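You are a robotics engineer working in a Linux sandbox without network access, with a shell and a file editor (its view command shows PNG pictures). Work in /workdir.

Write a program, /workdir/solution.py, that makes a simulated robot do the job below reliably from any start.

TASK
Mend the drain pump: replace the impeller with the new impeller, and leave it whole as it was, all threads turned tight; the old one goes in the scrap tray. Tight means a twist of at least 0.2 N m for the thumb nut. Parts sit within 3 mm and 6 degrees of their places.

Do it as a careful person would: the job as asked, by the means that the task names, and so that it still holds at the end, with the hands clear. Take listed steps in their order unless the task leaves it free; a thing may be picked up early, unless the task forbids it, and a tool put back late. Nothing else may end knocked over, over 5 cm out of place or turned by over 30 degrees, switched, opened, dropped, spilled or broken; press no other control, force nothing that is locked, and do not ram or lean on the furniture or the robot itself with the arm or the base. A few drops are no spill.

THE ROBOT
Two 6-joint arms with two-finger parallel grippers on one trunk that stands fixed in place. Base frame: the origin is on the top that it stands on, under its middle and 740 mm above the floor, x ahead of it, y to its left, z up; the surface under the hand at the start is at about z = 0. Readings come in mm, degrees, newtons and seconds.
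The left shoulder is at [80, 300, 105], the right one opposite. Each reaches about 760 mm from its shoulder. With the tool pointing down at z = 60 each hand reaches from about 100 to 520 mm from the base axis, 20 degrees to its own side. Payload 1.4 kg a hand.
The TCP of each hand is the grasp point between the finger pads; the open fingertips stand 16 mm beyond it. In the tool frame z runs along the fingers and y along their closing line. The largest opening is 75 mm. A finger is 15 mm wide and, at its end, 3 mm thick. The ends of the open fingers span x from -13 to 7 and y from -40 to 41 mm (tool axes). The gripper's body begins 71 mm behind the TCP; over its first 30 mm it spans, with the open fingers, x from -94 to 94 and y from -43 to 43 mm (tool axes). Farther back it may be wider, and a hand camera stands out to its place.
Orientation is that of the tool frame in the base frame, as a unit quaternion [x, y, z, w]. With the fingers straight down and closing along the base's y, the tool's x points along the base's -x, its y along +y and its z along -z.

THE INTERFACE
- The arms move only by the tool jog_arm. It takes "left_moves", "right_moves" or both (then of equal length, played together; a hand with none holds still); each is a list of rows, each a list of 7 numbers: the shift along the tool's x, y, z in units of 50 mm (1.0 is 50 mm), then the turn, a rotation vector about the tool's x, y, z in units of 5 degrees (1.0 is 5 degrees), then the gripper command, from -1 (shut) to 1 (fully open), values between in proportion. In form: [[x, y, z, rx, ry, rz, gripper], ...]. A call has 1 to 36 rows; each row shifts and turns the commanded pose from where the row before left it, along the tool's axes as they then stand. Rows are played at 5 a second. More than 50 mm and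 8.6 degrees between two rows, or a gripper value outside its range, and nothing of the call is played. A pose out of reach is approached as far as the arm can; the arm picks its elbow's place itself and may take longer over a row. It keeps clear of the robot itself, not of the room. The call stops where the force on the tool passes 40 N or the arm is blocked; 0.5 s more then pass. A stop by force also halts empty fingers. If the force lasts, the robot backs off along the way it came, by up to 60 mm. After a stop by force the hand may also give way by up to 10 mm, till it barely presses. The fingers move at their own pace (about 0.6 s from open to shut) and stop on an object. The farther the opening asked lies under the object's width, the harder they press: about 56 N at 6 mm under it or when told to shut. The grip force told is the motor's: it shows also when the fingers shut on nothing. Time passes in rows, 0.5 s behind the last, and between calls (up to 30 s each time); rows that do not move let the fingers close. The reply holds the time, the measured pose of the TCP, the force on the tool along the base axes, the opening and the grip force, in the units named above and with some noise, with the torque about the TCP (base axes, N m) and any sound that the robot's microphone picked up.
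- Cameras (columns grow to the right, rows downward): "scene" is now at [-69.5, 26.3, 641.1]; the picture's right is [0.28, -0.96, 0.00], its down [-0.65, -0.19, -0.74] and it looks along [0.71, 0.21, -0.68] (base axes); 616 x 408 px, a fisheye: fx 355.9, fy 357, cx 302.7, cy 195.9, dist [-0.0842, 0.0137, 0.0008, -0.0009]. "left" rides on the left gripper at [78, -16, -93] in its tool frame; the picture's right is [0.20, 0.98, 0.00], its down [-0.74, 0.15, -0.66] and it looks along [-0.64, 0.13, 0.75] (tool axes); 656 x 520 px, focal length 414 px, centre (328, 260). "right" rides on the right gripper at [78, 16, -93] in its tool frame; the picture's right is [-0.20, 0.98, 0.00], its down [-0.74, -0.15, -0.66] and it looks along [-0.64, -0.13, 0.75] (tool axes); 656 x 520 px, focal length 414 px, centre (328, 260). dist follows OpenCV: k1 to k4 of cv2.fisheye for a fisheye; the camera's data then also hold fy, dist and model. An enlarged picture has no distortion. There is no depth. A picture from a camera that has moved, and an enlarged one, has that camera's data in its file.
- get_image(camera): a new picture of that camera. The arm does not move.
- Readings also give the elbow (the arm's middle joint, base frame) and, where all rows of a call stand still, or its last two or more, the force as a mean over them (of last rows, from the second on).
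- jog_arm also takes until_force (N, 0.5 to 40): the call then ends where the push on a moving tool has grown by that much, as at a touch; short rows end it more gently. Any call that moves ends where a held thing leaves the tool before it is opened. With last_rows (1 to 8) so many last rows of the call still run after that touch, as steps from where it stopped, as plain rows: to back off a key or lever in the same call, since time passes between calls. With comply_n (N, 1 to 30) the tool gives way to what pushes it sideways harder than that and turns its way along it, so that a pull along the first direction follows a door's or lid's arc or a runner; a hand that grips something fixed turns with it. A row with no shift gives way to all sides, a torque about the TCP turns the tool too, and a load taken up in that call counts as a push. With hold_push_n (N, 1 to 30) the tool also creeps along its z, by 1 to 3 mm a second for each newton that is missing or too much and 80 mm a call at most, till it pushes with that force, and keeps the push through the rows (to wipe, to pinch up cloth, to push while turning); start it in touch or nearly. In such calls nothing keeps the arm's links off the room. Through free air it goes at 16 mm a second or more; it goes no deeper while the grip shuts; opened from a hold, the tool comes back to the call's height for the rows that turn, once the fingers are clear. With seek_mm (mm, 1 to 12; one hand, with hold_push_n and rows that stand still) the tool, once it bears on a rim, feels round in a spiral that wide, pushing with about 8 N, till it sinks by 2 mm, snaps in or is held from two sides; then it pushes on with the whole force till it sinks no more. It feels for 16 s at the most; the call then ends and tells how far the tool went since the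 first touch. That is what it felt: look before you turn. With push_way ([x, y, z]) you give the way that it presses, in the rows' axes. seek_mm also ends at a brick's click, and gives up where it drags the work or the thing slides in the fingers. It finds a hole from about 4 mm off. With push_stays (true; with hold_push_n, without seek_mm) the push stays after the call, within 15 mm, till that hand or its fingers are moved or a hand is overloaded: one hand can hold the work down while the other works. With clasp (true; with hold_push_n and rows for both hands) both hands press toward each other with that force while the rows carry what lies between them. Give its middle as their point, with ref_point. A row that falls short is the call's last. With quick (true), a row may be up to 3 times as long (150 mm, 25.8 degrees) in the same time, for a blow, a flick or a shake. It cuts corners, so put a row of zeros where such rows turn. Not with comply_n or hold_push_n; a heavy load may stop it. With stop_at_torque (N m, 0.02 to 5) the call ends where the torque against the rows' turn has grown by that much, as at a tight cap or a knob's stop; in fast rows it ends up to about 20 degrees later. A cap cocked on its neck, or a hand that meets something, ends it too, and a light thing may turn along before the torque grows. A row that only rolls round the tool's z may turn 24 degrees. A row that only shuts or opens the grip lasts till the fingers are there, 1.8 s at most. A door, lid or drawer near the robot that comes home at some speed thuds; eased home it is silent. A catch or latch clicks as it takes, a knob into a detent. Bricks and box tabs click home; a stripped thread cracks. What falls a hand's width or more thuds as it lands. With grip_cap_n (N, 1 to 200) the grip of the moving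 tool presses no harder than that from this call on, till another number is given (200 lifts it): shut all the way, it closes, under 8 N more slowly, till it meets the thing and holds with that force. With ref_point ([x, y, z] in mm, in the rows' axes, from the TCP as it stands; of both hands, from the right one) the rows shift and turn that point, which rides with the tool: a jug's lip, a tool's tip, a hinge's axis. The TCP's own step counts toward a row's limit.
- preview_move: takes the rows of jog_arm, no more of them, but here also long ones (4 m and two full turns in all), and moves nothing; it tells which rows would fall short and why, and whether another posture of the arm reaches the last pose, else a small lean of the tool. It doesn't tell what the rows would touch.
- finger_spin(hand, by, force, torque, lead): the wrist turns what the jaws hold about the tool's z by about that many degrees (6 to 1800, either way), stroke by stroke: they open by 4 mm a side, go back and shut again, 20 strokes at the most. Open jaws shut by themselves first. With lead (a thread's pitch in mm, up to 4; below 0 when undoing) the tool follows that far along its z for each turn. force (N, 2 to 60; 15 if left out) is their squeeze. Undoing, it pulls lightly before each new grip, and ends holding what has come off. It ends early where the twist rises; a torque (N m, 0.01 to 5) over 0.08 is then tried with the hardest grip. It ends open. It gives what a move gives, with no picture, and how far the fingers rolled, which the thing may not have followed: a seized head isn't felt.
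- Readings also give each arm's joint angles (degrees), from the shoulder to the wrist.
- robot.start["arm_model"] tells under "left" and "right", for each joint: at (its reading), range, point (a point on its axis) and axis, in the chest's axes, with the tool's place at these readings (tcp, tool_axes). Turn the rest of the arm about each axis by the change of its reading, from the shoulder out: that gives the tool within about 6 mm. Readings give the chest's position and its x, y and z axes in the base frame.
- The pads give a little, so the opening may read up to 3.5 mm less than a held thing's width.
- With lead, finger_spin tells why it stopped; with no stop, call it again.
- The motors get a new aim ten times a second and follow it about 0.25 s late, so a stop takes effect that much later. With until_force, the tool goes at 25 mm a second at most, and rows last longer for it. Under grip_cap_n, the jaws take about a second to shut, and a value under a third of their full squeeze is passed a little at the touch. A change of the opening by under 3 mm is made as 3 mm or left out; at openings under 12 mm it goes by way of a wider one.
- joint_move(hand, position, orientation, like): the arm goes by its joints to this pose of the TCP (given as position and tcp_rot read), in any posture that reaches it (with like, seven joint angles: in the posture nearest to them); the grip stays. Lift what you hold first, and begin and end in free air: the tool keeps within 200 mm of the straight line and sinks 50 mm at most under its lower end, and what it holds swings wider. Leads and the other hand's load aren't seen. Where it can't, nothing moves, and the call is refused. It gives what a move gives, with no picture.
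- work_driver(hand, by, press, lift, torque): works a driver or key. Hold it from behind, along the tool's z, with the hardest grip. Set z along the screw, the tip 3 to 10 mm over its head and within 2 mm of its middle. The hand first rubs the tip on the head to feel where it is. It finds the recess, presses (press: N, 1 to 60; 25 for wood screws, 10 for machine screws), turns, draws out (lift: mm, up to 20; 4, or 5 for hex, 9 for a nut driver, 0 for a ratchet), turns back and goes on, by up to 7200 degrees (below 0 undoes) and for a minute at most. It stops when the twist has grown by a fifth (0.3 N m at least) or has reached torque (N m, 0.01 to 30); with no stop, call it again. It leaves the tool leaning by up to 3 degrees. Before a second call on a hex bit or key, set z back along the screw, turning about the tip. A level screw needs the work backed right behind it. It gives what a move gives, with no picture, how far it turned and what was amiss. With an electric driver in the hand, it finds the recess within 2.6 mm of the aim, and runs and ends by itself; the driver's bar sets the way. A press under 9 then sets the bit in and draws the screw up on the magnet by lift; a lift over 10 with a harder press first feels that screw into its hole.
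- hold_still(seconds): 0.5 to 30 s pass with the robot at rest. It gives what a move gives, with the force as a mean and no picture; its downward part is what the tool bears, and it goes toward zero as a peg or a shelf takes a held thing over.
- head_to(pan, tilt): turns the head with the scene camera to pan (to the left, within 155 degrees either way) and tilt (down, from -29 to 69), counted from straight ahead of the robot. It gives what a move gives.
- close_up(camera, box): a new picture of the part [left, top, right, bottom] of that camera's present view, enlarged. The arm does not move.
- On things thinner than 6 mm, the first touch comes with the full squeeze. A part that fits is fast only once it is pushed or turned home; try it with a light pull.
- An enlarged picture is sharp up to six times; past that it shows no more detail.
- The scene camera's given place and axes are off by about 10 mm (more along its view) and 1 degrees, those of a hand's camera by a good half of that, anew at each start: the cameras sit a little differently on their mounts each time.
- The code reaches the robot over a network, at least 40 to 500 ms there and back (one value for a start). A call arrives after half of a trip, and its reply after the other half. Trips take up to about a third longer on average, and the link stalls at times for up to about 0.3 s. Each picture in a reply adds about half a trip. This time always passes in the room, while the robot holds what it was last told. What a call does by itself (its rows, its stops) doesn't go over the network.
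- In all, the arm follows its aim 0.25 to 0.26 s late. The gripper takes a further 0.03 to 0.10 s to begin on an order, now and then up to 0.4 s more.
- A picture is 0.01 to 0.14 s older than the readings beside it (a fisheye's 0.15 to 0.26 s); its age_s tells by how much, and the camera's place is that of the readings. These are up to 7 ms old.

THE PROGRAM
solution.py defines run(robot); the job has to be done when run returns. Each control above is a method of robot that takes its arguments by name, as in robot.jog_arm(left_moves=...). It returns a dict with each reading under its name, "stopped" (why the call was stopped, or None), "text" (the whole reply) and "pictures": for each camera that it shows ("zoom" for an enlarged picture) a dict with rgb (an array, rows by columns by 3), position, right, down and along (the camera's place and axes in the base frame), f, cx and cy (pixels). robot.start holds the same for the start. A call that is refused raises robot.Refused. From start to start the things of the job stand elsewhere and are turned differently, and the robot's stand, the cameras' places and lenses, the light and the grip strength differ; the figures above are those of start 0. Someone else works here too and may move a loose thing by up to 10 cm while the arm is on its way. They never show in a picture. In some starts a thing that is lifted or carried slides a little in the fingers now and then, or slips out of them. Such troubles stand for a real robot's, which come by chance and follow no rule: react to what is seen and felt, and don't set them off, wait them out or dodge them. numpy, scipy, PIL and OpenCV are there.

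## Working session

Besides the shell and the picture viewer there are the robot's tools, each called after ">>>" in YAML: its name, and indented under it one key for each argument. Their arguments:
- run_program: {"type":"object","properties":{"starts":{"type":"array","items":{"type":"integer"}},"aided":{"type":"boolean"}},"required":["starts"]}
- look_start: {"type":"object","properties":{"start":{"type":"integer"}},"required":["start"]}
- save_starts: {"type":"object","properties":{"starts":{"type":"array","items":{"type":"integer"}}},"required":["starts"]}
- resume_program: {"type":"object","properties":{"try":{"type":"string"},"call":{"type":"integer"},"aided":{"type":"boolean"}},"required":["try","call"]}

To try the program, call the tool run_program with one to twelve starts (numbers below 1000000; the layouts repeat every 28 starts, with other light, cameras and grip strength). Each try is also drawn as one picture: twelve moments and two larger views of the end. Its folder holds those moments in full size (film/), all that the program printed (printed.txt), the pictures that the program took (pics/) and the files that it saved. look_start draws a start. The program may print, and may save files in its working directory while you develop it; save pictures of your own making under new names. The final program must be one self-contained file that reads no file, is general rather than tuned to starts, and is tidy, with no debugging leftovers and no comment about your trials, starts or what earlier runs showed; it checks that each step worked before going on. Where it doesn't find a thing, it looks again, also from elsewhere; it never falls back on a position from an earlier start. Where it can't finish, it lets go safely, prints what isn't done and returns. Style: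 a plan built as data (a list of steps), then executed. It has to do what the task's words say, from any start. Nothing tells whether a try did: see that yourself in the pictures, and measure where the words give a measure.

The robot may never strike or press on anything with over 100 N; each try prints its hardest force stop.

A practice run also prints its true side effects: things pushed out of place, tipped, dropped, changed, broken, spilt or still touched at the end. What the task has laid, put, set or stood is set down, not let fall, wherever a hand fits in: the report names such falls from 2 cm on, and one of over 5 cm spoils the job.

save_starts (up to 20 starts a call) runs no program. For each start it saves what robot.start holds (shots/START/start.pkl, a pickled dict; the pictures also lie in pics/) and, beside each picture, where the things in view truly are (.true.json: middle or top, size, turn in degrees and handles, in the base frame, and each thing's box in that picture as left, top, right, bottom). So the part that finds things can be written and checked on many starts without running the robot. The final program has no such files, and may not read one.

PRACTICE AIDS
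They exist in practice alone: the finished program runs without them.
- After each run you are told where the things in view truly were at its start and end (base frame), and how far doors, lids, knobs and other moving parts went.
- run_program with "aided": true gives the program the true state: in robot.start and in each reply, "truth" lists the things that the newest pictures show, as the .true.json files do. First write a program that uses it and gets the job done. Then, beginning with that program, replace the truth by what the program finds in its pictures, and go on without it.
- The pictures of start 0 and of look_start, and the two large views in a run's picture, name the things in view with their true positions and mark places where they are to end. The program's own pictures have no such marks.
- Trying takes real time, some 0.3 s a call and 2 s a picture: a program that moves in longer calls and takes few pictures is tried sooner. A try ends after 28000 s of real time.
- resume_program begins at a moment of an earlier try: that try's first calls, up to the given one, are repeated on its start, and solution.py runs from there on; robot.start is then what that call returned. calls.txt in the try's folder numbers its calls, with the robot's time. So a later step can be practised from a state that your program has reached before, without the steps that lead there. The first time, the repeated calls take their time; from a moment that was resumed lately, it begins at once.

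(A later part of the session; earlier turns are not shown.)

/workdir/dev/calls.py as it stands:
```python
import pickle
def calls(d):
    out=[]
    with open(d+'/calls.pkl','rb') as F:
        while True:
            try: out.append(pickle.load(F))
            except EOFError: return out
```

>>> run_program:
  starts: [40,41,65,72,43,39,73,86,88,91,94,98]
  aided: true

```text
start 40: the program ran to its end; ended at 1543 s after 771 calls; force stops 0; side effects: none; picture: runs/037_start40/film.png
truly, at the start (base frame, mm): seal ring middle [250.0, 50.0, 62.0], turned -90.0 degrees; pump volute middle [250.0, 44.0, 80.0], turned -90.0 degrees; lint chamber middle [250.0, 57.0, 112.0], turned -90.0 degrees; new impeller middle [119.0, 102.0, 12.0], turned 35.0 degrees; thumb nut middle [250.0, 96.0, 132.0], turned -90.0 degrees; thumb nut middle [250.0, 4.0, 132.0], turned -90.0 degrees; scrap top [178.0, -109.0, 4.0], turned -76.0 degrees; pump leaflet middle [519.0, 79.0, 133.0], turned -79.0 degrees; scrap tray middle [178.0, -109.0, 11.0], turned -76.0 degrees
truly, at the end (base frame, mm): seal ring middle [251.0, 49.0, 63.0], turned -90.0 degrees; pump volute middle [250.0, 44.0, 80.0], turned -90.0 degrees; lint chamber middle [250.0, 57.0, 112.0], turned -91.0 degrees; new impeller middle [250.0, 50.0, 76.0], turned 61.0 degrees; thumb nut middle [250.0, 96.0, 132.0], turned -137.0 degrees; thumb nut middle [250.0, 4.0, 133.0], turned 10.0 degrees; impeller middle [177.0, -110.0, 16.0], turned -47.0 degrees; scrap top [178.0, -109.0, 4.0], turned -76.0 degrees; scrap tray middle [178.0, -109.0, 11.0], turned -76.0 degrees; pump leaflet middle [519.0, 79.0, 133.0], turned -79.0 degrees
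The pump has its new impeller and is closed tight; the old one is in the scrap tray.

start 41: the program ran to its end; ended at 1562 s after 715 calls; force stops 0; side effects: none; picture: runs/037_start41/film.png
truly, at the start (base frame, mm): seal ring middle [200.0, 0.0, 62.0], turned -90.0 degrees; pump volute middle [200.0, -6.0, 80.0], turned -90.0 degrees; lint chamber middle [200.0, 7.0, 112.0], turned -90.0 degrees; new impeller middle [186.0, -187.0, 12.0], turned 94.0 degrees; thumb nut middle [200.0, 46.0, 132.0], turned -90.0 degrees; thumb nut middle [200.0, -46.0, 132.0], turned -90.0 degrees; scrap top [287.0, -192.0, 4.0], turned -75.0 degrees; scrap tray middle [287.0, -192.0, 11.0], turned -75.0 degrees; pump leaflet middle [525.0, -17.0, 133.0], turned -93.0 degrees
truly, at the end (base frame, mm): seal ring middle [200.0, 0.0, 62.0], turned -90.0 degrees; pump volute middle [200.0, -6.0, 80.0], turned -90.0 degrees; lint chamber middle [200.0, 7.0, 112.0], turned -91.0 degrees; new impeller middle [200.0, 0.0, 76.0], turned 179.0 degrees; thumb nut middle [200.0, 46.0, 132.0], turned -129.0 degrees; thumb nut middle [200.0, -46.0, 132.0], turned -33.0 degrees; impeller middle [286.0, -192.0, 16.0], turned -134.0 degrees; scrap top [287.0, -192.0, 4.0], turned -75.0 degrees; scrap tray middle [287.0, -192.0, 11.0], turned -75.0 degrees
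The pump has its new impeller and is closed tight; the old one is in the scrap tray.

start 65: the program ran to its end; ended at 1591 s after 801 calls; force stops 0; side effects: none; picture: runs/037_start65/film.png
truly, at the start (base frame, mm): pump volute middle [100.0, -94.0, 80.0], turned 90.0 degrees; lint chamber middle [100.0, -107.0, 112.0], turned 90.0 degrees; new impeller middle [-12.0, -121.0, 12.0], turned 108.0 degrees; thumb nut middle [100.0, -146.0, 132.0], turned 90.0 degrees; thumb nut middle [100.0, -54.0, 132.0], turned 90.0 degrees; scrap top [253.0, 97.0, 4.0], turned -14.0 degrees; scrap tray middle [253.0, 97.0, 11.0], turned -14.0 degrees
truly, at the end (base frame, mm): seal ring middle [100.0, -99.0, 62.0], turned 90.0 degrees; pump volute middle [101.0, -94.0, 80.0], turned 90.0 degrees; lint chamber middle [101.0, -107.0, 112.0], turned 90.0 degrees; new impeller middle [100.0, -100.0, 76.0], turned 120.0 degrees; thumb nut middle [100.0, -146.0, 132.0], turned 53.0 degrees; thumb nut middle [100.0, -54.0, 132.0], turned -163.0 degrees; impeller middle [255.0, 98.0, 16.0], turned 136.0 degrees; scrap top [253.0, 97.0, 4.0], turned -14.0 degrees; scrap tray middle [253.0, 97.0, 11.0], turned -14.0 degrees
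fit new impeller: the new impeller does not snap home
The pump has its new impeller and is closed tight; the old one is in the scrap tray.

start 72: the program ran to its end; ended at 1402 s after 732 calls; force stops 0; side effects: none; picture: runs/037_start72/film.png
truly, at the start (base frame, mm): seal ring middle [200.0, -150.0, 62.0], turned -90.0 degrees; pump volute middle [200.0, -156.0, 80.0], turned -90.0 degrees; lint chamber middle [200.0, -143.0, 112.0], turned -90.0 degrees; new impeller middle [250.0, -290.0, 12.0], turned -11.0 degrees; thumb nut middle [200.0, -104.0, 132.0], turned -90.0 degrees; thumb nut middle [200.0, -196.0, 132.0], turned -90.0 degrees; scrap tray middle [185.0, -436.0, 11.0], turned -75.0 degrees; pump leaflet middle [436.0, -43.0, 133.0], turned -98.0 degrees
truly, at the end (base frame, mm): seal ring middle [200.0, -150.0, 62.0], turned -90.0 degrees; pump volute middle [200.0, -156.0, 80.0], turned -91.0 degrees; lint chamber middle [200.0, -142.0, 112.0], turned -90.0 degrees; new impeller middle [200.0, -150.0, 76.0], turned 0.0 degrees; thumb nut middle [200.0, -104.0, 132.0], turned -127.0 degrees; thumb nut middle [200.0, -196.0, 132.0], turned 68.0 degrees; impeller middle [191.0, -433.0, 16.0], turned 95.0 degrees; scrap top [185.0, -436.0, 4.0], turned -75.0 degrees; scrap tray middle [185.0, -436.0, 11.0], turned -75.0 degrees; pump leaflet middle [436.0, -43.0, 133.0], turned -98.0 degrees
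scrap old impeller, scrap tray: the scrap tray is not where it was
The pump has its new impeller and is closed tight; the old one is in the scrap tray.

start 43: the program ran to its end; ended at 1376 s after 704 calls; force stops 0; side effects: none; picture: runs/037_start43/film.png
truly, at the start (base frame, mm): pump volute middle [250.0, -6.0, 80.0], turned -90.0 degrees; lint chamber middle [250.0, 7.0, 112.0], turned -90.0 degrees; new impeller middle [158.0, -270.0, 12.0], turned 89.0 degrees; thumb nut middle [250.0, 46.0, 132.0], turned -90.0 degrees; thumb nut middle [250.0, -46.0, 132.0], turned -90.0 degrees; scrap top [294.0, -227.0, 4.0], turned -113.0 degrees; scrap tray middle [294.0, -227.0, 11.0], turned -113.0 degrees; pump leaflet middle [509.0, -52.0, 133.0], turned -92.0 degrees
truly, at the end (base frame, mm): seal ring middle [250.0, 0.0, 62.0], turned -90.0 degrees; pump volute middle [250.0, -6.0, 80.0], turned -90.0 degrees; lint chamber middle [250.0, 7.0, 112.0], turned -91.0 degrees; new impeller middle [250.0, 0.0, 76.0], turned -60.0 degrees; thumb nut middle [250.0, 46.0, 132.0], turned -114.0 degrees; thumb nut middle [250.0, -46.0, 132.0], turned -168.0 degrees; impeller middle [280.0, -231.0, 16.0], turned -114.0 degrees; scrap top [294.0, -227.0, 4.0], turned -113.0 degrees; scrap tray middle [294.0, -227.0, 11.0], turned -113.0 degrees; pump leaflet middle [509.0, -52.0, 133.0], turned -92.0 degrees
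The pump has its new impeller and is closed tight; the old one is in the scrap tray.

start 39: the program ran to its end; ended at 2117 s after 1006 calls; force stops 0; side effects: none; picture: runs/037_start39/film.png
truly, at the start (base frame, mm): pump volute middle [250.0, 44.0, 80.0], turned -90.0 degrees; lint chamber middle [250.0, 57.0, 112.0], turned -90.0 degrees; new impeller middle [251.0, -79.0, 12.0], turned -7.0 degrees; thumb nut middle [250.0, 96.0, 132.0], turned -90.0 degrees; thumb nut middle [250.0, 4.0, 132.0], turned -90.0 degrees; scrap top [248.0, -233.0, 4.0], turned -79.0 degrees; scrap tray middle [248.0, -233.0, 11.0], turned -79.0 degrees; pump leaflet middle [413.0, 69.0, 133.0], turned -89.0 degrees
truly, at the end (base frame, mm): seal ring middle [249.0, 50.0, 62.0], turned -90.0 degrees; pump volute middle [250.0, 45.0, 80.0], turned -90.0 degrees; lint chamber middle [250.0, 57.0, 112.0], turned -91.0 degrees; thumb nut middle [250.0, 96.0, 132.0], turned -26.0 degrees; thumb nut middle [250.0, 4.0, 132.0], turned -46.0 degrees; impeller middle [247.0, -235.0, 16.0], turned -149.0 degrees; scrap top [248.0, -233.0, 4.0], turned -79.0 degrees; scrap tray middle [248.0, -233.0, 11.0], turned -79.0 degrees; pump leaflet middle [413.0, 69.0, 133.0], turned -89.0 degrees
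fit new impeller: the new impeller is not where it was
run down first thumb nut: stopped in row 9 (left hand): the held thing left the tool; the commanded pose is now the measured one
run down first thumb nut: stopped in row 11 (left hand): the held thing left the tool; the commanded pose is now the measured one
run down first thumb nut: the first thumb nut does not stay upright
The pump has its new impeller and is closed tight; the old one is in the scrap tray.

start 73: the program ran to its end; ended at 1516 s after 699 calls; force stops 0; side effects: none; picture: runs/037_start73/film.png
truly, at the start (base frame, mm): pump volute middle [200.0, -6.0, 80.0], turned -90.0 degrees; lint chamber middle [200.0, 7.0, 112.0], turned -90.0 degrees; new impeller middle [61.0, -107.0, 12.0], turned -130.0 degrees; thumb nut middle [200.0, 46.0, 132.0], turned -90.0 degrees; thumb nut middle [200.0, -46.0, 132.0], turned -90.0 degrees; scrap top [171.0, -169.0, 4.0], turned -5.0 degrees; scrap tray middle [171.0, -169.0, 11.0], turned -5.0 degrees; pump leaflet middle [427.0, 25.0, 133.0], turned -91.0 degrees
truly, at the end (base frame, mm): seal ring middle [200.0, 0.0, 62.0], turned -90.0 degrees; pump volute middle [200.0, -5.0, 80.0], turned -90.0 degrees; lint chamber middle [200.0, 7.0, 112.0], turned -90.0 degrees; new impeller middle [200.0, 0.0, 76.0], turned -61.0 degrees; thumb nut middle [200.0, 46.0, 132.0], turned -120.0 degrees; thumb nut middle [200.0, -46.0, 132.0], turned -60.0 degrees; impeller middle [171.0, -170.0, 16.0], turned -46.0 degrees; scrap top [171.0, -169.0, 4.0], turned -5.0 degrees; scrap tray middle [171.0, -169.0, 11.0], turned -5.0 degrees; pump leaflet middle [427.0, 25.0, 133.0], turned -91.0 degrees
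The pump has its new impeller and is closed tight; the old one is in the scrap tray.

start 86: the program ran to its end; ended at 1280 s after 741 calls; force stops 0; side effects: none; picture: runs/037_start86/film.png
truly, at the start (base frame, mm): seal ring middle [200.0, 50.0, 62.0], turned -90.0 degrees; pump volute middle [200.0, 44.0, 80.0], turned -90.0 degrees; lint chamber middle [200.0, 57.0, 112.0], turned -90.0 degrees; thumb nut middle [200.0, 96.0, 132.0], turned -90.0 degrees; thumb nut middle [200.0, 4.0, 132.0], turned -90.0 degrees; scrap top [141.0, -164.0, 4.0], turned -149.0 degrees; pump leaflet middle [477.0, -18.0, 133.0], turned -90.0 degrees; scrap tray middle [141.0, -164.0, 11.0], turned -149.0 degrees
truly, at the end (base frame, mm): seal ring middle [200.0, 50.0, 63.0], turned -90.0 degrees; pump volute middle [200.0, 44.0, 80.0], turned -90.0 degrees; lint chamber middle [200.0, 57.0, 112.0], turned -91.0 degrees; thumb nut middle [200.0, 96.0, 132.0], turned 153.0 degrees; thumb nut middle [200.0, 4.0, 133.0], turned 0.0 degrees; impeller middle [140.0, -164.0, 16.0], turned -129.0 degrees; scrap top [141.0, -164.0, 4.0], turned -149.0 degrees; scrap tray middle [141.0, -164.0, 11.0], turned -149.0 degrees
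fit lint chamber: the lint chamber is not where it was
The pump has its new impeller and is closed tight; the old one is in the scrap tray.

start 88: the program ran to its end; ended at 1684 s after 836 calls; force stops 0; side effects: none; picture: runs/037_start88/film.png
truly, at the start (base frame, mm): pump volute middle [250.0, -6.0, 80.0], turned -90.0 degrees; lint chamber middle [250.0, 7.0, 112.0], turned -90.0 degrees; new impeller middle [96.0, -176.0, 12.0], turned -144.0 degrees; thumb nut middle [250.0, 46.0, 132.0], turned -90.0 degrees; thumb nut middle [250.0, -46.0, 132.0], turned -90.0 degrees; scrap top [277.0, -218.0, 4.0], turned -66.0 degrees; scrap tray middle [277.0, -218.0, 11.0], turned -66.0 degrees; pump leaflet middle [553.0, -126.0, 133.0], turned -84.0 degrees
truly, at the end (base frame, mm): seal ring middle [250.0, 0.0, 62.0], turned -90.0 degrees; pump volute middle [249.0, -6.0, 80.0], turned -90.0 degrees; lint chamber middle [250.0, 7.0, 112.0], turned -90.0 degrees; new impeller middle [250.0, 0.0, 76.0], turned 60.0 degrees; thumb nut middle [250.0, 46.0, 132.0], turned -88.0 degrees; thumb nut middle [250.0, -46.0, 132.0], turned 8.0 degrees; impeller middle [275.0, -218.0, 16.0], turned -125.0 degrees; scrap top [277.0, -218.0, 4.0], turned -66.0 degrees; scrap tray middle [277.0, -218.0, 11.0], turned -66.0 degrees; pump leaflet middle [553.0, -126.0, 133.0], turned -84.0 degrees
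fit new impeller: the new impeller has to be taken another way
fit new impeller: no hand can get at the new impeller
fit new impeller: the new impeller has to be taken another way
The pump has its new impeller and is closed tight; the old one is in the scrap tray.

start 91: the program ran to its end; ended at 1495 s after 707 calls; force stops 0; side effects: none; picture: runs/037_start91/film.png
truly, at the start (base frame, mm): seal ring middle [250.0, 50.0, 62.0], turned -90.0 degrees; pump volute middle [250.0, 44.0, 80.0], turned -90.0 degrees; lint chamber middle [250.0, 57.0, 112.0], turned -90.0 degrees; new impeller middle [63.0, -88.0, 12.0], turned 0.0 degrees; thumb nut middle [250.0, 96.0, 132.0], turned -90.0 degrees; thumb nut middle [250.0, 4.0, 132.0], turned -90.0 degrees; scrap top [233.0, -228.0, 4.0], turned -92.0 degrees; scrap tray middle [233.0, -228.0, 11.0], turned -92.0 degrees; pump leaflet middle [541.0, 42.0, 133.0], turned -85.0 degrees
truly, at the end (base frame, mm): seal ring middle [250.0, 50.0, 62.0], turned -90.0 degrees; pump volute middle [250.0, 44.0, 80.0], turned -90.0 degrees; lint chamber middle [250.0, 58.0, 112.0], turned -90.0 degrees; thumb nut middle [250.0, 96.0, 132.0], turned 38.0 degrees; thumb nut middle [250.0, 4.0, 132.0], turned -74.0 degrees; impeller middle [233.0, -227.0, 16.0], turned -162.0 degrees; scrap top [233.0, -228.0, 4.0], turned -92.0 degrees; scrap tray middle [233.0, -228.0, 11.0], turned -92.0 degrees
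run down first thumb nut: the first thumb nut is not where it was
The pump has its new impeller and is closed tight; the old one is in the scrap tray.

start 94: the program ran to its end; ended at 1271 s after 700 calls; force stops 0; side effects: none; picture: runs/037_start94/film.png
truly, at the start (base frame, mm): seal ring middle [250.0, 150.0, 62.0], turned -90.0 degrees; pump volute middle [250.0, 144.0, 80.0], turned -90.0 degrees; lint chamber middle [250.0, 157.0, 112.0], turned -90.0 degrees; new impeller middle [264.0, -5.0, 12.0], turned 172.0 degrees; thumb nut middle [250.0, 196.0, 132.0], turned -90.0 degrees; thumb nut middle [250.0, 104.0, 132.0], turned -90.0 degrees; scrap top [128.0, 61.0, 4.0], turned 108.0 degrees; pump leaflet middle [461.0, 205.0, 133.0], turned -100.0 degrees; scrap tray middle [128.0, 61.0, 11.0], turned 108.0 degrees
truly, at the end (base frame, mm): pump volute middle [250.0, 144.0, 80.0], turned -90.0 degrees; lint chamber middle [250.0, 158.0, 112.0], turned -90.0 degrees; new impeller middle [250.0, 150.0, 76.0], turned 120.0 degrees; thumb nut middle [250.0, 196.0, 132.0], turned -100.0 degrees; thumb nut middle [250.0, 104.0, 132.0], turned 29.0 degrees; impeller middle [129.0, 62.0, 16.0], turned -32.0 degrees; scrap top [128.0, 61.0, 4.0], turned 108.0 degrees; pump leaflet middle [461.0, 205.0, 133.0], turned -100.0 degrees; scrap tray middle [128.0, 61.0, 11.0], turned 108.0 degrees
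scrap old impeller, scrap tray: the old impeller has to be taken another way
The pump has its new impeller and is closed tight; the old one is in the scrap tray.

start 98: the program ran to its end; ended at 1377 s after 730 calls; force stops 0; side effects: none; picture: runs/037_start98/film.png
truly, at the start (base frame, mm): pump volute middle [250.0, 44.0, 80.0], turned -90.0 degrees; lint chamber middle [250.0, 57.0, 112.0], turned -90.0 degrees; new impeller middle [282.0, -125.0, 12.0], turned -129.0 degrees; thumb nut middle [250.0, 96.0, 132.0], turned -90.0 degrees; thumb nut middle [250.0, 4.0, 132.0], turned -90.0 degrees; scrap top [171.0, -111.0, 4.0], turned -88.0 degrees; pump leaflet middle [512.0, 105.0, 133.0], turned -75.0 degrees; scrap tray middle [171.0, -111.0, 11.0], turned -88.0 degrees
truly, at the end (base frame, mm): pump volute middle [250.0, 44.0, 80.0], turned -90.0 degrees; lint chamber middle [250.0, 57.0, 112.0], turned -91.0 degrees; new impeller middle [250.0, 50.0, 76.0], turned -60.0 degrees; thumb nut middle [250.0, 96.0, 132.0], turned -135.0 degrees; thumb nut middle [250.0, 4.0, 132.0], turned -35.0 degrees; impeller middle [170.0, -112.0, 16.0], turned -118.0 degrees; scrap top [171.0, -111.0, 4.0], turned -88.0 degrees; scrap tray middle [171.0, -111.0, 11.0], turned -88.0 degrees; pump leaflet middle [512.0, 105.0, 133.0], turned -75.0 degrees
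set aside volute: stopped in row 9 (left hand): the held thing left the tool; the commanded pose is now the measured one
The pump has its new impeller and is closed tight; the old one is in the scrap tray.
```

```bash
cd /workdir; for s in 39 86 91 65; do echo "######## $s"; grep -E "^====|^!!|stopped|heard|REFUSED|leant on" runs/037_start$s/log.txt | grep -v examine | cut -c1-200 | awk '/STEP 10/{p=1} p' ; done
```

```text
######## 39
==== STEP 10 scrap old impeller, scrap tray at call 278 t563.7 wall 1126
#293 t596.2 jog_ar r n1 [249.5, 44.6, 115.4] F [1.0, 1.5, -2.4] [0.07, -0.03, -0.04] w 14.8 0.4  heard: pop
==== STEP 11 fit new impeller at call 312 t626.7 wall 1256
!! fit new impeller: the new impeller is not where it was
#371 t883.3 jog_ar r n4 [252.3, 41.2, 94.1] F [0.0, 0.8, 19.8] [0.06, 0.04, 0.06] w 13.7 45.9  heard: snap
==== STEP 12 fit volute at call 375 t888.1 wall 2126
==== STEP 13 fit lint chamber at call 427 t1019.3 wall 2589
==== STEP 14 run down first thumb nut at call 472 t1095.3 wall 2759
#484 t1116.5 jog_ar l n9 [184.8, 73.5, 178.0] F [0.0, -0.5, -0.1] [0.02, 0.03, 0.03] w 15.1 0.1  heard: thud stopped in row 9 (left hand): the held thing left the tool; the commanded pose is now the m
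!! run down first thumb nut: stopped in row 9 (left hand): the held thing left the tool; the commanded pose is now the measured one
#538 t1229.0 jog_ar l n36 [168.8, 71.9, 179.9] F [-0.8, -0.9, 1.2] [0.04, 0.01, 0.0] w 0.0 39.9  heard: thud stopped in row 11 (left hand): the held thing left the tool; the commanded pose is now the 
!! run down first thumb nut: stopped in row 11 (left hand): the held thing left the tool; the commanded pose is now the measured one
!! run down first thumb nut: the first thumb nut does not stay upright
#830 t1739.2 jog_ar l n10 [241.9, 102.1, 146.2] F [-0.3, 1.1, 0.2] [-0.02, -0.03, -0.07] w 24.5 47.0 {'quick': True, 'stop_at_torque': 0.35} stopped in row 7 (left hand): the torque grew by the amount
==== STEP 15 run down second thumb nut at call 834 t1743.9 wall 3818
#952 t2038.3 jog_ar l n8 [246.1, 2.0, 146.5] F [-0.5, 0.6, -0.6] [-0.1, -0.12, -0.07] w 24.5 46.3 {'quick': True, 'stop_at_torque': 0.35} stopped in row 3 (left hand): the torque grew by the amount as
==== STEP 16 tighten second thumb nut at call 956 t2042.9 wall 4290
==== STEP 17 tighten first thumb nut at call 981 t2075.7 wall 4339
==== STEP 18 clear hands at call 1005 t2112.1 wall 4395
!! The pump has its new impeller and is closed tight; the old one is in the scrap tray.
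######## 86
==== STEP 10 scrap old impeller, scrap tray at call 327 t642.4 wall 1443
#341 t669.2 jog_ar r n1 [197.3, 37.2, 107.6] F [-1.6, -3.8, -4.0] [0.13, -0.03, 0.02] w 14.0 48.7  heard: pop
==== STEP 11 fit new impeller at call 362 t692.9 wall 1549
#393 t740.9 jog_ar l n3 [194.9, 49.9, 95.1] F [-0.7, -0.1, 19.6] [0.02, -0.14, 0.03] w 13.8 48.2  heard: snap
==== STEP 12 fit volute at call 397 t745.3 wall 1658
==== STEP 13 fit lint chamber at call 436 t798.1 wall 1763
!! fit lint chamber: the lint chamber is not where it was
==== STEP 14 run down first thumb nut at call 480 t866.1 wall 1933
#572 t1024.9 jog_ar l n10 [202.3, 92.6, 147.3] F [1.0, 0.6, 1.3] [-0.02, -0.11, -0.07] w 24.4 51.1 {'quick': True, 'stop_at_torque': 0.35} stopped in row 10 (left hand): the torque grew by the amount 
==== STEP 15 run down second thumb nut at call 576 t1029.0 wall 2238
#686 t1210.1 jog_ar l n10 [200.4, -2.3, 147.0] F [-0.3, 4.4, 1.0] [-0.01, 0.14, -0.09] w 24.4 50.6 {'quick': True, 'stop_at_torque': 0.35} stopped in row 10 (left hand): the torque grew by the amount 
==== STEP 16 tighten second thumb nut at call 690 t1214.3 wall 2628
==== STEP 17 tighten first thumb nut at call 717 t1245.6 wall 2681
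==== STEP 18 clear hands at call 740 t1274.9 wall 2732
!! The pump has its new impeller and is closed tight; the old one is in the scrap tray.
######## 91
==== STEP 10 scrap old impeller, scrap tray at call 290 t642.0 wall 1196
#307 t679.6 jog_ar r n1 [251.6, 47.5, 111.1] F [0.2, 1.0, -3.0] [0.1, -0.07, 0.02] w 14.1 50.2  heard: pop
==== STEP 11 fit new impeller at call 328 t716.4 wall 1337
#360 t781.4 jog_ar l n3 [250.1, 51.1, 94.2] F [-0.5, 0.3, 20.1] [0.04, 0.07, 0.02] w 14.1 50.6  heard: snap
==== STEP 12 fit volute at call 364 t786.9 wall 1462
==== STEP 13 fit lint chamber at call 409 t861.8 wall 1605
==== STEP 14 run down first thumb nut at call 449 t927.5 wall 1726
!! run down first thumb nut: the first thumb nut is not where it was
#549 t1154.4 jog_ar l n10 [249.7, 96.8, 146.9] F [-1.6, 0.7, -0.4] [-0.06, -0.09, -0.14] w 24.3 51.5 {'quick': True, 'stop_at_torque': 0.35} stopped in row 7 (left hand): the torque grew by the amount
==== STEP 15 run down second thumb nut at call 553 t1159.8 wall 2184
#658 t1413.8 jog_ar l n9 [253.5, -0.8, 149.7] F [0.6, -1.6, 0.9] [0.35, 0.3, -0.07] w 24.3 51.0 {'quick': True, 'stop_at_torque': 0.35} stopped in row 9 (left hand): the torque grew by the amount aske
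==== STEP 16 tighten second thumb nut at call 662 t1419.0 wall 2718
==== STEP 17 tighten first thumb nut at call 683 t1453.2 wall 2781
==== STEP 18 clear hands at call 706 t1489.7 wall 2842
!! The pump has its new impeller and is closed tight; the old one is in the scrap tray.
######## 65
==== STEP 10 scrap old impeller, scrap tray at call 296 t613.5 wall 1469
#310 t637.0 jog_ar l n1 [91.4, -110.2, 118.5] F [0.5, -0.6, -3.2] [-0.12, -0.07, -0.07] w 14.0 51.5  heard: pop
==== STEP 11 fit new impeller at call 331 t665.5 wall 1584
!! fit new impeller: the new impeller does not snap home
#435 t832.7 jog_ar l n4 [88.8, -106.2, 103.1] F [-0.8, 2.1, 19.5] [0.14, 0.03, 0.0] w 14.0 59.2  heard: snap
==== STEP 12 fit volute at call 439 t837.0 wall 1986
==== STEP 13 fit lint chamber at call 487 t947.0 wall 2401
==== STEP 14 run down first thumb nut at call 537 t1093.8 wall 2941
#653 t1308.2 jog_ar r n6 [97.8, -157.1, 147.3] F [-0.1, 0.0, -0.4] [-0.14, 0.0, -0.07] w 24.3 52.6 {'quick': True, 'stop_at_torque': 0.35} stopped in row 6 (right hand): the torque grew by the amount 
==== STEP 15 run down second thumb nut at call 657 t1312.4 wall 3345
#745 t1516.8 jog_ar r n9 [101.4, -63.7, 147.8] F [-1.1, -2.4, -1.4] [-0.24, -0.19, -0.12] w 24.5 53.9 {'quick': True, 'stop_at_torque': 0.35} stopped in row 8 (right hand): the torque grew by the amou
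==== STEP 16 tighten second thumb nut at call 749 t1521.0 wall 3684
==== STEP 17 tighten first thumb nut at call 775 t1552.0 wall 3740
==== STEP 18 clear hands at call 800 t1585.8 wall 3798
!! The pump has its new impeller and is closed tight; the old one is in the scrap tray.
```

```bash
cd /workdir && cat dev/dbg.py; cat dev/tight.py; cat dev/slips.py; ls dev
```

```text
# development only: logging, overlays
import pickle, sys, time, os
np.set_printoptions(precision=2,suppress=True,linewidth=200)
LOGF=open('log.txt','a') if os.path.basename(os.getcwd()).count('_start') else sys.stdout
def log(*a): print(*a,file=LOGF,flush=True)
def overlay(pic,edges_at,fit,scale=1):
    im=cv2.resize((255*(pic.rgb/255.)**.8).astype('uint8'),None,fx=scale,fy=scale,interpolation=cv2.INTER_CUBIC)
    e=edges_at(fit.pose)
    if len(e.points):
        g,w=pic.match(e,2); ok=(norm(g-e.pixels,1)<1)&(w>0)
        for p,o in zip(e.pixels,ok): cv2.circle(im,tuple(int(x) for x in ((p+.5)*scale-.5)*16),12,(0,255,0) if o else (255,0,255),-1,cv2.LINE_AA,4)
    return im
class Rec:
    n=0; truth=None
    def __init__(s,robot):
        s.r=robot; s.start=robot.start; s.Refused=robot.Refused; s.calls=[]; s.last=robot.start; s.truth=robot.start.get('truth')
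    def __getattr__(s,name):
        def f(**k):
            try: r=getattr(s.r,name)(**k)
            except s.Refused as e:
                log('REFUSED',name,e); raise
            Rec.n+=1
            e={a:b for a,b in r.items() if a!='pictures'}
            if r.get('truth'): s.truth=r['truth']
            with open('calls.pkl','ab') as F: pickle.dump((Rec.n,name,k,e),F)
            h=k.get('hand') or ('left' if 'left_moves' in k else 'right' if 'right_moves' in k else None)
            opts={a:b for a,b in k.items() if not a.endswith('moves') and a not in('hand','position','orientation')}
            if h and h+'_position' in r:
                extra=[l for l in r['text'].split('\n') if not l.startswith(('t:','left_','right_','chest','head pan')) and 'joints allow' not in l]
                log(f"#{Rec.n} t{r['t']} {name[:6]} {h[0]} n{len(k.get(h+'_moves',[]))}",r[h+'_position'],'F',r[h+'_force'],r[h+'_moment'],'w',r[h+'_width'],r[h+'_grip_force'],opts or '',*extra)
                s.last=r
            else: log(f'#{Rec.n}',name,opts)
            for p in r.get('pictures',{}).values(): p['n']=Rec.n
            return r
        return f
_init=Picture.__init__
def _i(s,d,*a): _init(s,d,*a); s.n=d.get('n',0); s.k=0; s.data=d
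Picture.__init__=_i
_fit=Picture.fit
def _f(s,edges_at,expected,cov,*a,**k):
    t=time.time(); f=_fit(s,edges_at,expected,cov,*a,**k); s.k+=1
    log(f'   fit {s.n}.{s.k} {sys._getframe(1).f_code.co_name} score {f.score:.2f} n {f.count} moved',untwist(inv(expected)@f.pose),'sd',np.sqrt(np.diag(f.cov)),f'{time.time()-t:.1f}s')
    if LOGF is not sys.stdout: cv2.imwrite(f'fit{s.n:04d}_{s.k}.jpg',overlay(s,edges_at,f)[...,::-1],[1,92])
    return f
Picture.fit=_f
def true(robot,name): return [t for t in robot.truth if t['name']==name]
def tell(robot,*names):
    log('   TRUTH',[(t['name'],t['centre'],t['yaw'],t['tilt']) for t in robot.truth if 'centre' in t and any(n in t['name'] for n in names)])
def keep(name,**k): pickle.dump(k,open(name+'.pkl','wb'))
def keep_view(name,arm,pic,**k): keep(name,data=pic.data,camera=pic.camera,hidden=pic.hidden,eye=arm.eye,pose=arm.pose,width=arm.width,**k)
def save_arm(name,*arms,**k): keep(name,arms=[{a:b for a,b in x.__dict__.items() if a!='robot'} for x in arms],n=Rec.n,**k); log('SAVED',name,'at call',Rec.n)
def load_arm(path,robot):
    d=pickle.load(open(path,'rb')); out=[]
    for a in d['arms']: x=Arm.__new__(Arm); x.__dict__.update(a); x.robot=robot; out.append(x)
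    Rec.n=d['n']; return out,d
def pumpshape(n):
    parts=[BASE,moved(VOLUTE,shift(z=65)),moved(CHAMBER,shift(z=95)),moved(NUT,shift(STUD,0,125)),moved(NUT,shift(-STUD,0,125))]
    return sum(parts[:n],[])
import sys,re,pickle; sys.path.insert(0,'/workdir/dev'); from calls import calls
import numpy as np
for d in sys.argv[1:]:
    L=open(d+'/log.txt').read(); st={int(a):int(b) for a,b in re.findall(r'==== STEP (\d+) .* at call (\d+)',L)}; C=calls(d)
    for s in (16,17):
        if s+1 not in st: continue
        line=''; was=None
        for n,name,k,e in C:
            if st[s]<n<=st[s+1] and name=='jog_arm':
                h='left' if 'left_moves' in k else 'right'
                if len(k[h+'_moves'])==1 and k.get('quick'):
                    g=e[h+'_grip_force']>10
                    if g!=was: line+=f"\n   {'G%.0f'%e[h+'_grip_force'] if g else 'o  '} "; was=g
                    line+=f" {e[h+'_moment'][2]*100:3.0f}"
                elif len(k[h+'_moves'])>3: was=None
        print(d,s,line)
# lists the moments at which a held thing left the fingers, and where things lay afterwards
import sys,glob; sys.path.insert(0,'/workdir/dev')
from calls import calls
for d in sorted(sum((glob.glob(f'/workdir/runs/{r}_start*') for r in sys.argv[1:]),[])):
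    try: C=list(calls(d))
    except Exception: continue
    for i,(n,name,k,e) in enumerate(C):
        s=str(e.get('stopped'))
        if 'left the' in s or 'slip' in s or 'thud' in str(e.get('heard','')):
            h='left' if 'left_moves' in k else 'right'
            before=next((c[3]['truth'] for c in C[:i][::-1] if c[3].get('truth')),[]); after=[c[3]['truth'] for c in C[i+1:i+40] if c[3].get('truth')]
            odd={(t['name'],tuple(t['centre']),t['tilt']) for T in after[:3] for t in T if 'centre' in t and not any(b['name']==t['name'] and abs(b['centre'][0]-t['centre'][0])+abs(b['centre'][1]-t['centre'][1])+abs(b['centre'][2]-t['centre'][2])<8 for b in before if 'centre' in b)}
            pump=[t['centre'] for t in before if 'pump' in t['name'] and 'centre' in t][:1]
            print(d[-12:],n,s[:60],e.get('heard'),'from',C[i-1][3].get(h+'_position'),'to',e.get(h+'_position'),'pump',pump,sorted(odd)[:3])
__pycache__
armview.py
base0.py
bundle.py
bundle2.py
calls.py
changes.py
cmds.py
dbg.py
drift.py
drop.py
e1.py
e10.py
e11.py
e12.py
e13.py
e14.py
e15.py
e16.py
e17.py
e18.py
e19.py
e2.py
e20.py
e21.py
e3.py
e4.py
e5.py
e6.py
e7.py
e8.py
e9.py
ed.py
fitguard.py
fric.py
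full.py
guard.pkl
hdr.py
kin.py
lagmean.py
lib.py
mates.py
mkset.py
model0.py
offline.py
replay.py
searchset.pkl
searchset.py
servo.py
slips.py
stiff.py
survey
t_flip.py
t_flip2.py
t_forms.py
t_grip.py
t_guard.py
t_junk.py
t_plan.py
t_right.py
t_spots.py
t_tip.py
t_tray.py
tight.py
vis0.py
vis1.py
x0.py
```

```bash
cd /workdir && cat dev/changes.py; for s in 39 86 91; do echo "### $s"; python dev/changes.py runs/037_start$s impeller chamber nut volute tray 2>&1 | tail -40 | cut -c1-170; done
```

```text
# when did a thing that should stay put move?
import sys; sys.path.insert(0,'/workdir/dev')
from calls import calls
import numpy as np
d=sys.argv[1]; last={}
for n,name,k,e in calls(d):
    for t in e.get('truth') or []:
        if 'centre' not in t or not any(w in t['name'] for w in sys.argv[2:]): continue
        key=t['name']+(str(round(t['centre'][1]/40)) if 'nut' in t['name'] else '')
        if 'nut' in t['name'] and t['centre'][2]<100: continue
        v=np.array([*t['centre'],t['yaw']])
        if key in last and abs(v-last[key][1]).max()>1.5: print(key,'between calls',last[key][0],n,last[key][1],v)
        last[key]=n,v
### 39
lint chamber between calls 464 465 [250.  57. 125. -90.] [250.  57. 114. -90.]
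lint chamber between calls 465 466 [250.  57. 114. -90.] [250.  57. 112. -90.]
thumb nut2 between calls 91 732 [251.  95. 157.  71.] [250.  96. 154.  44.]
thumb nut2 between calls 734 735 [250.  96. 154.  44.] [250.  97. 148.  44.]
thumb nut2 between calls 745 746 [250.  98. 150.  44.] [250.  98. 146.  44.]
thumb nut2 between calls 750 751 [250.  98. 145.  44.] [249.  98. 148.  44.]
thumb nut2 between calls 759 760 [249.  98. 149.  44.] [250.  97. 152.  44.]
thumb nut2 between calls 762 763 [250.  98. 152.  44.] [251.  96. 142.  44.]
thumb nut2 between calls 763 764 [251.  96. 142.  44.] [250.  96. 138.  44.]
thumb nut2 between calls 781 782 [250.  96. 138.  44.] [ 250.   96.  138. -166.]
thumb nut2 between calls 786 787 [ 250.   96.  138. -166.] [250.  96. 137. -16.]
thumb nut2 between calls 790 791 [250.  96. 137. -16.] [250.  96. 137. 135.]
thumb nut2 between calls 796 797 [250.  96. 137. 135.] [250.  96. 136. -75.]
thumb nut2 between calls 801 802 [250.  96. 136. -76.] [250.  96. 135.  75.]
thumb nut2 between calls 806 807 [250.  96. 135.  75.] [ 250.   96.  135. -136.]
thumb nut2 between calls 811 812 [ 250.   96.  135. -136.] [250.  96. 134.  14.]
thumb nut2 between calls 816 817 [250.  96. 134.  14.] [250.  96. 134. 164.]
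thumb nut2 between calls 821 822 [250.  96. 134. 164.] [250.  96. 133. -46.]
thumb nut2 between calls 825 826 [250.  96. 133. -46.] [250.  96. 133. 104.]
thumb nut2 between calls 829 830 [250.  96. 133. 104.] [250.  96. 132. -26.]
thumb nut0 between calls 199 849 [251.   2. 155.  54.] [247.   6. 158. -46.]
thumb nut0 between calls 851 852 [247.   6. 158. -46.] [248.   4. 149. -45.]
thumb nut0 between calls 863 864 [249.   4. 151. -45.] [249.   4. 145. -45.]
thumb nut0 between calls 864 865 [249.   4. 145. -45.] [250.   4. 138. -45.]
thumb nut0 between calls 887 888 [250.   4. 138. -45.] [250.   4. 138. 148.]
thumb nut0 between calls 892 893 [250.   4. 138. 148.] [250.   4. 137. -16.]
thumb nut0 between calls 897 898 [250.   4. 137. -17.] [250.   4. 137. 178.]
thumb nut0 between calls 902 903 [250.   4. 137. 178.] [250.   4. 137.  14.]
thumb nut0 between calls 907 908 [250.   4. 137.  15.] [ 250.    4.  136. -151.]
thumb nut0 between calls 911 912 [ 250.    4.  136. -151.] [250.   4. 136.  44.]
thumb nut0 between calls 917 918 [250.   4. 136.  43.] [ 250.    4.  135. -122.]
thumb nut0 between calls 922 923 [ 250.    4.  135. -122.] [250.   4. 135.  73.]
thumb nut0 between calls 927 928 [250.   4. 135.  73.] [250.   4. 134. -92.]
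thumb nut0 between calls 932 933 [250.   4. 134. -92.] [250.   4. 134. 103.]
thumb nut0 between calls 937 938 [250.   4. 134. 103.] [250.   4. 133. -62.]
thumb nut0 between calls 942 943 [250.   4. 133. -62.] [250.   4. 133. 134.]
thumb nut0 between calls 947 948 [250.   4. 133. 134.] [250.   4. 133. -27.]
thumb nut0 between calls 951 952 [250.   4. 132. -28.] [250.   4. 132. -40.]
thumb nut0 between calls 973 974 [250.   4. 132. -40.] [250.   4. 132. -44.]
thumb nut0 between calls 974 975 [250.   4. 132. -44.] [250.   4. 132. -46.]
### 86
thumb nut2 between calls 546 547 [200.  96. 136. -74.] [200.  96. 135.  77.]
thumb nut2 between calls 551 552 [200.  96. 135.  77.] [ 200.   96.  134. -132.]
thumb nut2 between calls 556 557 [ 200.   96.  134. -132.] [200.  96. 134.  18.]
thumb nut2 between calls 561 562 [200.  96. 134.  18.] [200.  96. 133. 169.]
thumb nut2 between calls 566 567 [200.  96. 133. 169.] [200.  96. 133. -40.]
lint chamber between calls 571 572 [200.  56. 112. -90.] [200.  58. 112. -90.]
thumb nut2 between calls 571 572 [200.  96. 133. -40.] [200.  96. 132. 153.]
thumb nut2 between calls 589 589 [200.  96. 132. 153.] [221.  60. 177. -30.]
thumb nut2 between calls 589 590 [221.  60. 177. -30.] [200.  96. 132. 153.]
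thumb nut2 between calls 590 590 [200.  96. 132. 153.] [221.  60. 177. -30.]
thumb nut2 between calls 590 591 [221.  60. 177. -30.] [200.  96. 132. 153.]
thumb nut0 between calls 247 591 [202.   0. 158.  53.] [199.   5. 157. -41.]
thumb nut0 between calls 593 594 [199.   5. 157. -41.] [199.   5. 150. -41.]
thumb nut0 between calls 596 597 [199.   6. 150. -41.] [200.   4. 152. -41.]
thumb nut0 between calls 604 605 [199.   6. 152. -41.] [199.   5. 146. -41.]
thumb nut0 between calls 609 610 [199.   5. 145. -41.] [200.   4. 139. -42.]
thumb nut0 between calls 610 611 [200.   4. 139. -42.] [200.   4. 141. -42.]
thumb nut0 between calls 611 612 [200.   4. 141. -42.] [199.   3. 150. -39.]
thumb nut0 between calls 612 613 [199.   3. 150. -39.] [200.   5. 151. -39.]
thumb nut0 between calls 614 615 [200.   4. 151. -39.] [198.   5. 151. -39.]
thumb nut0 between calls 617 618 [198.   6. 150. -39.] [200.   3. 150. -39.]
thumb nut0 between calls 622 623 [199.   5. 151. -39.] [200.   4. 142. -39.]
thumb nut0 between calls 623 624 [200.   4. 142. -39.] [200.   4. 138. -39.]
thumb nut0 between calls 641 642 [200.   4. 138. -39.] [200.   4. 138. 113.]
thumb nut0 between calls 646 647 [200.   4. 138. 113.] [200.   4. 137. -96.]
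thumb nut0 between calls 651 652 [200.   4. 137. -96.] [200.   4. 137.  54.]
thumb nut0 between calls 656 657 [200.   4. 137.  54.] [ 200.    4.  136. -156.]
thumb nut0 between calls 660 661 [ 200.    4.  136. -156.] [200.   4. 136.  -5.]
thumb nut0 between calls 665 666 [200.   4. 136.  -5.] [200.   4. 135. 145.]
thumb nut0 between calls 670 671 [200.   4. 135. 145.] [200.   4. 134. -65.]
thumb nut0 between calls 675 676 [200.   4. 134. -65.] [200.   4. 134.  85.]
thumb nut0 between calls 679 680 [200.   4. 134.  85.] [ 200.    4.  133. -123.]
thumb nut0 between calls 685 686 [ 200.    4.  133. -123.] [200.   4. 133.  44.]
thumb nut0 between calls 707 708 [200.   4. 133.  43.] [200.   4. 133.  41.]
thumb nut0 between calls 708 709 [200.   4. 133.  41.] [200.   4. 133.  35.]
thumb nut0 between calls 709 710 [200.   4. 133.  35.] [200.   4. 133.  28.]
thumb nut0 between calls 710 711 [200.   4. 133.  28.] [200.   4. 133.  21.]
thumb nut0 between calls 711 712 [200.   4. 133.  21.] [200.   4. 133.  14.]
thumb nut0 between calls 712 713 [200.   4. 133.  14.] [200.   4. 133.   7.]
thumb nut0 between calls 713 714 [200.   4. 133.   7.] [200.   4. 133.   0.]
### 91
lint chamber between calls 436 437 [250.  57. 150. -90.] [250.  58. 144. -90.]
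lint chamber between calls 437 438 [250.  58. 144. -90.] [250.  57. 141. -90.]
lint chamber between calls 438 439 [250.  57. 141. -90.] [250.  57. 137. -90.]
lint chamber between calls 439 440 [250.  57. 137. -90.] [250.  58. 126. -90.]
lint chamber between calls 440 441 [250.  58. 126. -90.] [250.  58. 115. -90.]
lint chamber between calls 441 442 [250.  58. 115. -90.] [250.  57. 112. -90.]
thumb nut2 between calls 111 468 [255.  90. 157.  68.] [249.  96. 156. 103.]
thumb nut2 between calls 470 471 [249.  95. 156. 103.] [249.  96. 151. 103.]
thumb nut2 between calls 480 481 [248.  97. 151. 103.] [250.  96. 143. 103.]
thumb nut2 between calls 481 482 [250.  96. 143. 103.] [250.  96. 138. 102.]
thumb nut2 between calls 499 500 [250.  96. 138. 102.] [ 250.   96.  138. -108.]
thumb nut2 between calls 504 505 [ 250.   96.  138. -108.] [250.  96. 137.  42.]
thumb nut2 between calls 508 509 [250.  96. 137.  42.] [ 250.   96.  137. -167.]
thumb nut2 between calls 513 514 [ 250.   96.  137. -167.] [250.  96. 136. -17.]
thumb nut2 between calls 519 520 [250.  96. 136. -17.] [250.  96. 135. 133.]
thumb nut2 between calls 524 525 [250.  96. 135. 133.] [250.  96. 135. -77.]
thumb nut2 between calls 529 530 [250.  96. 135. -77.] [250.  96. 134.  73.]
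thumb nut2 between calls 534 535 [250.  96. 134.  73.] [ 250.   96.  134. -137.]
thumb nut2 between calls 538 539 [ 250.   96.  134. -137.] [250.  96. 133.  13.]
thumb nut2 between calls 543 544 [250.  96. 133.  13.] [250.  96. 133. 163.]
thumb nut2 between calls 548 549 [250.  96. 133. 163.] [250.  96. 132.  39.]
thumb nut0 between calls 210 569 [254.  -2. 159.  54.] [249.   3. 156. -72.]
thumb nut0 between calls 571 572 [249.   3. 156. -72.] [249.   3. 150. -72.]
thumb nut0 between calls 575 576 [249.   3. 149. -72.] [250.   4. 151. -72.]
thumb nut0 between calls 578 579 [249.   3. 151. -72.] [249.   4. 145. -72.]
thumb nut0 between calls 579 580 [249.   4. 145. -72.] [250.   4. 138. -72.]
thumb nut0 between calls 603 604 [250.   4. 138. -73.] [250.   4. 138. 107.]
thumb nut0 between calls 607 608 [250.   4. 138. 107.] [250.   4. 137. -72.]
thumb nut0 between calls 612 613 [250.   4. 137. -72.] [250.   4. 137. 108.]
thumb nut0 between calls 617 618 [250.   4. 137. 108.] [250.   4. 136. -72.]
thumb nut0 between calls 622 623 [250.   4. 136. -72.] [250.   4. 136. 108.]
thumb nut0 between calls 627 628 [250.   4. 136. 108.] [250.   4. 135. -72.]
thumb nut0 between calls 632 633 [250.   4. 135. -72.] [250.   4. 135. 108.]
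thumb nut0 between calls 637 638 [250.   4. 135. 108.] [250.   4. 134. -72.]
thumb nut0 between calls 642 643 [250.   4. 134. -72.] [250.   4. 134. 108.]
thumb nut0 between calls 647 648 [250.   4. 134. 108.] [250.   4. 133. -72.]
thumb nut0 between calls 652 653 [250.   4. 133. -72.] [250.   4. 133. 109.]
thumb nut0 between calls 657 658 [250.   4. 133. 109.] [250.   4. 132. -66.]
thumb nut0 between calls 677 678 [250.   4. 132. -66.] [250.   4. 132. -71.]
thumb nut0 between calls 678 679 [250.   4. 132. -71.] [250.   4. 132. -74.]
```

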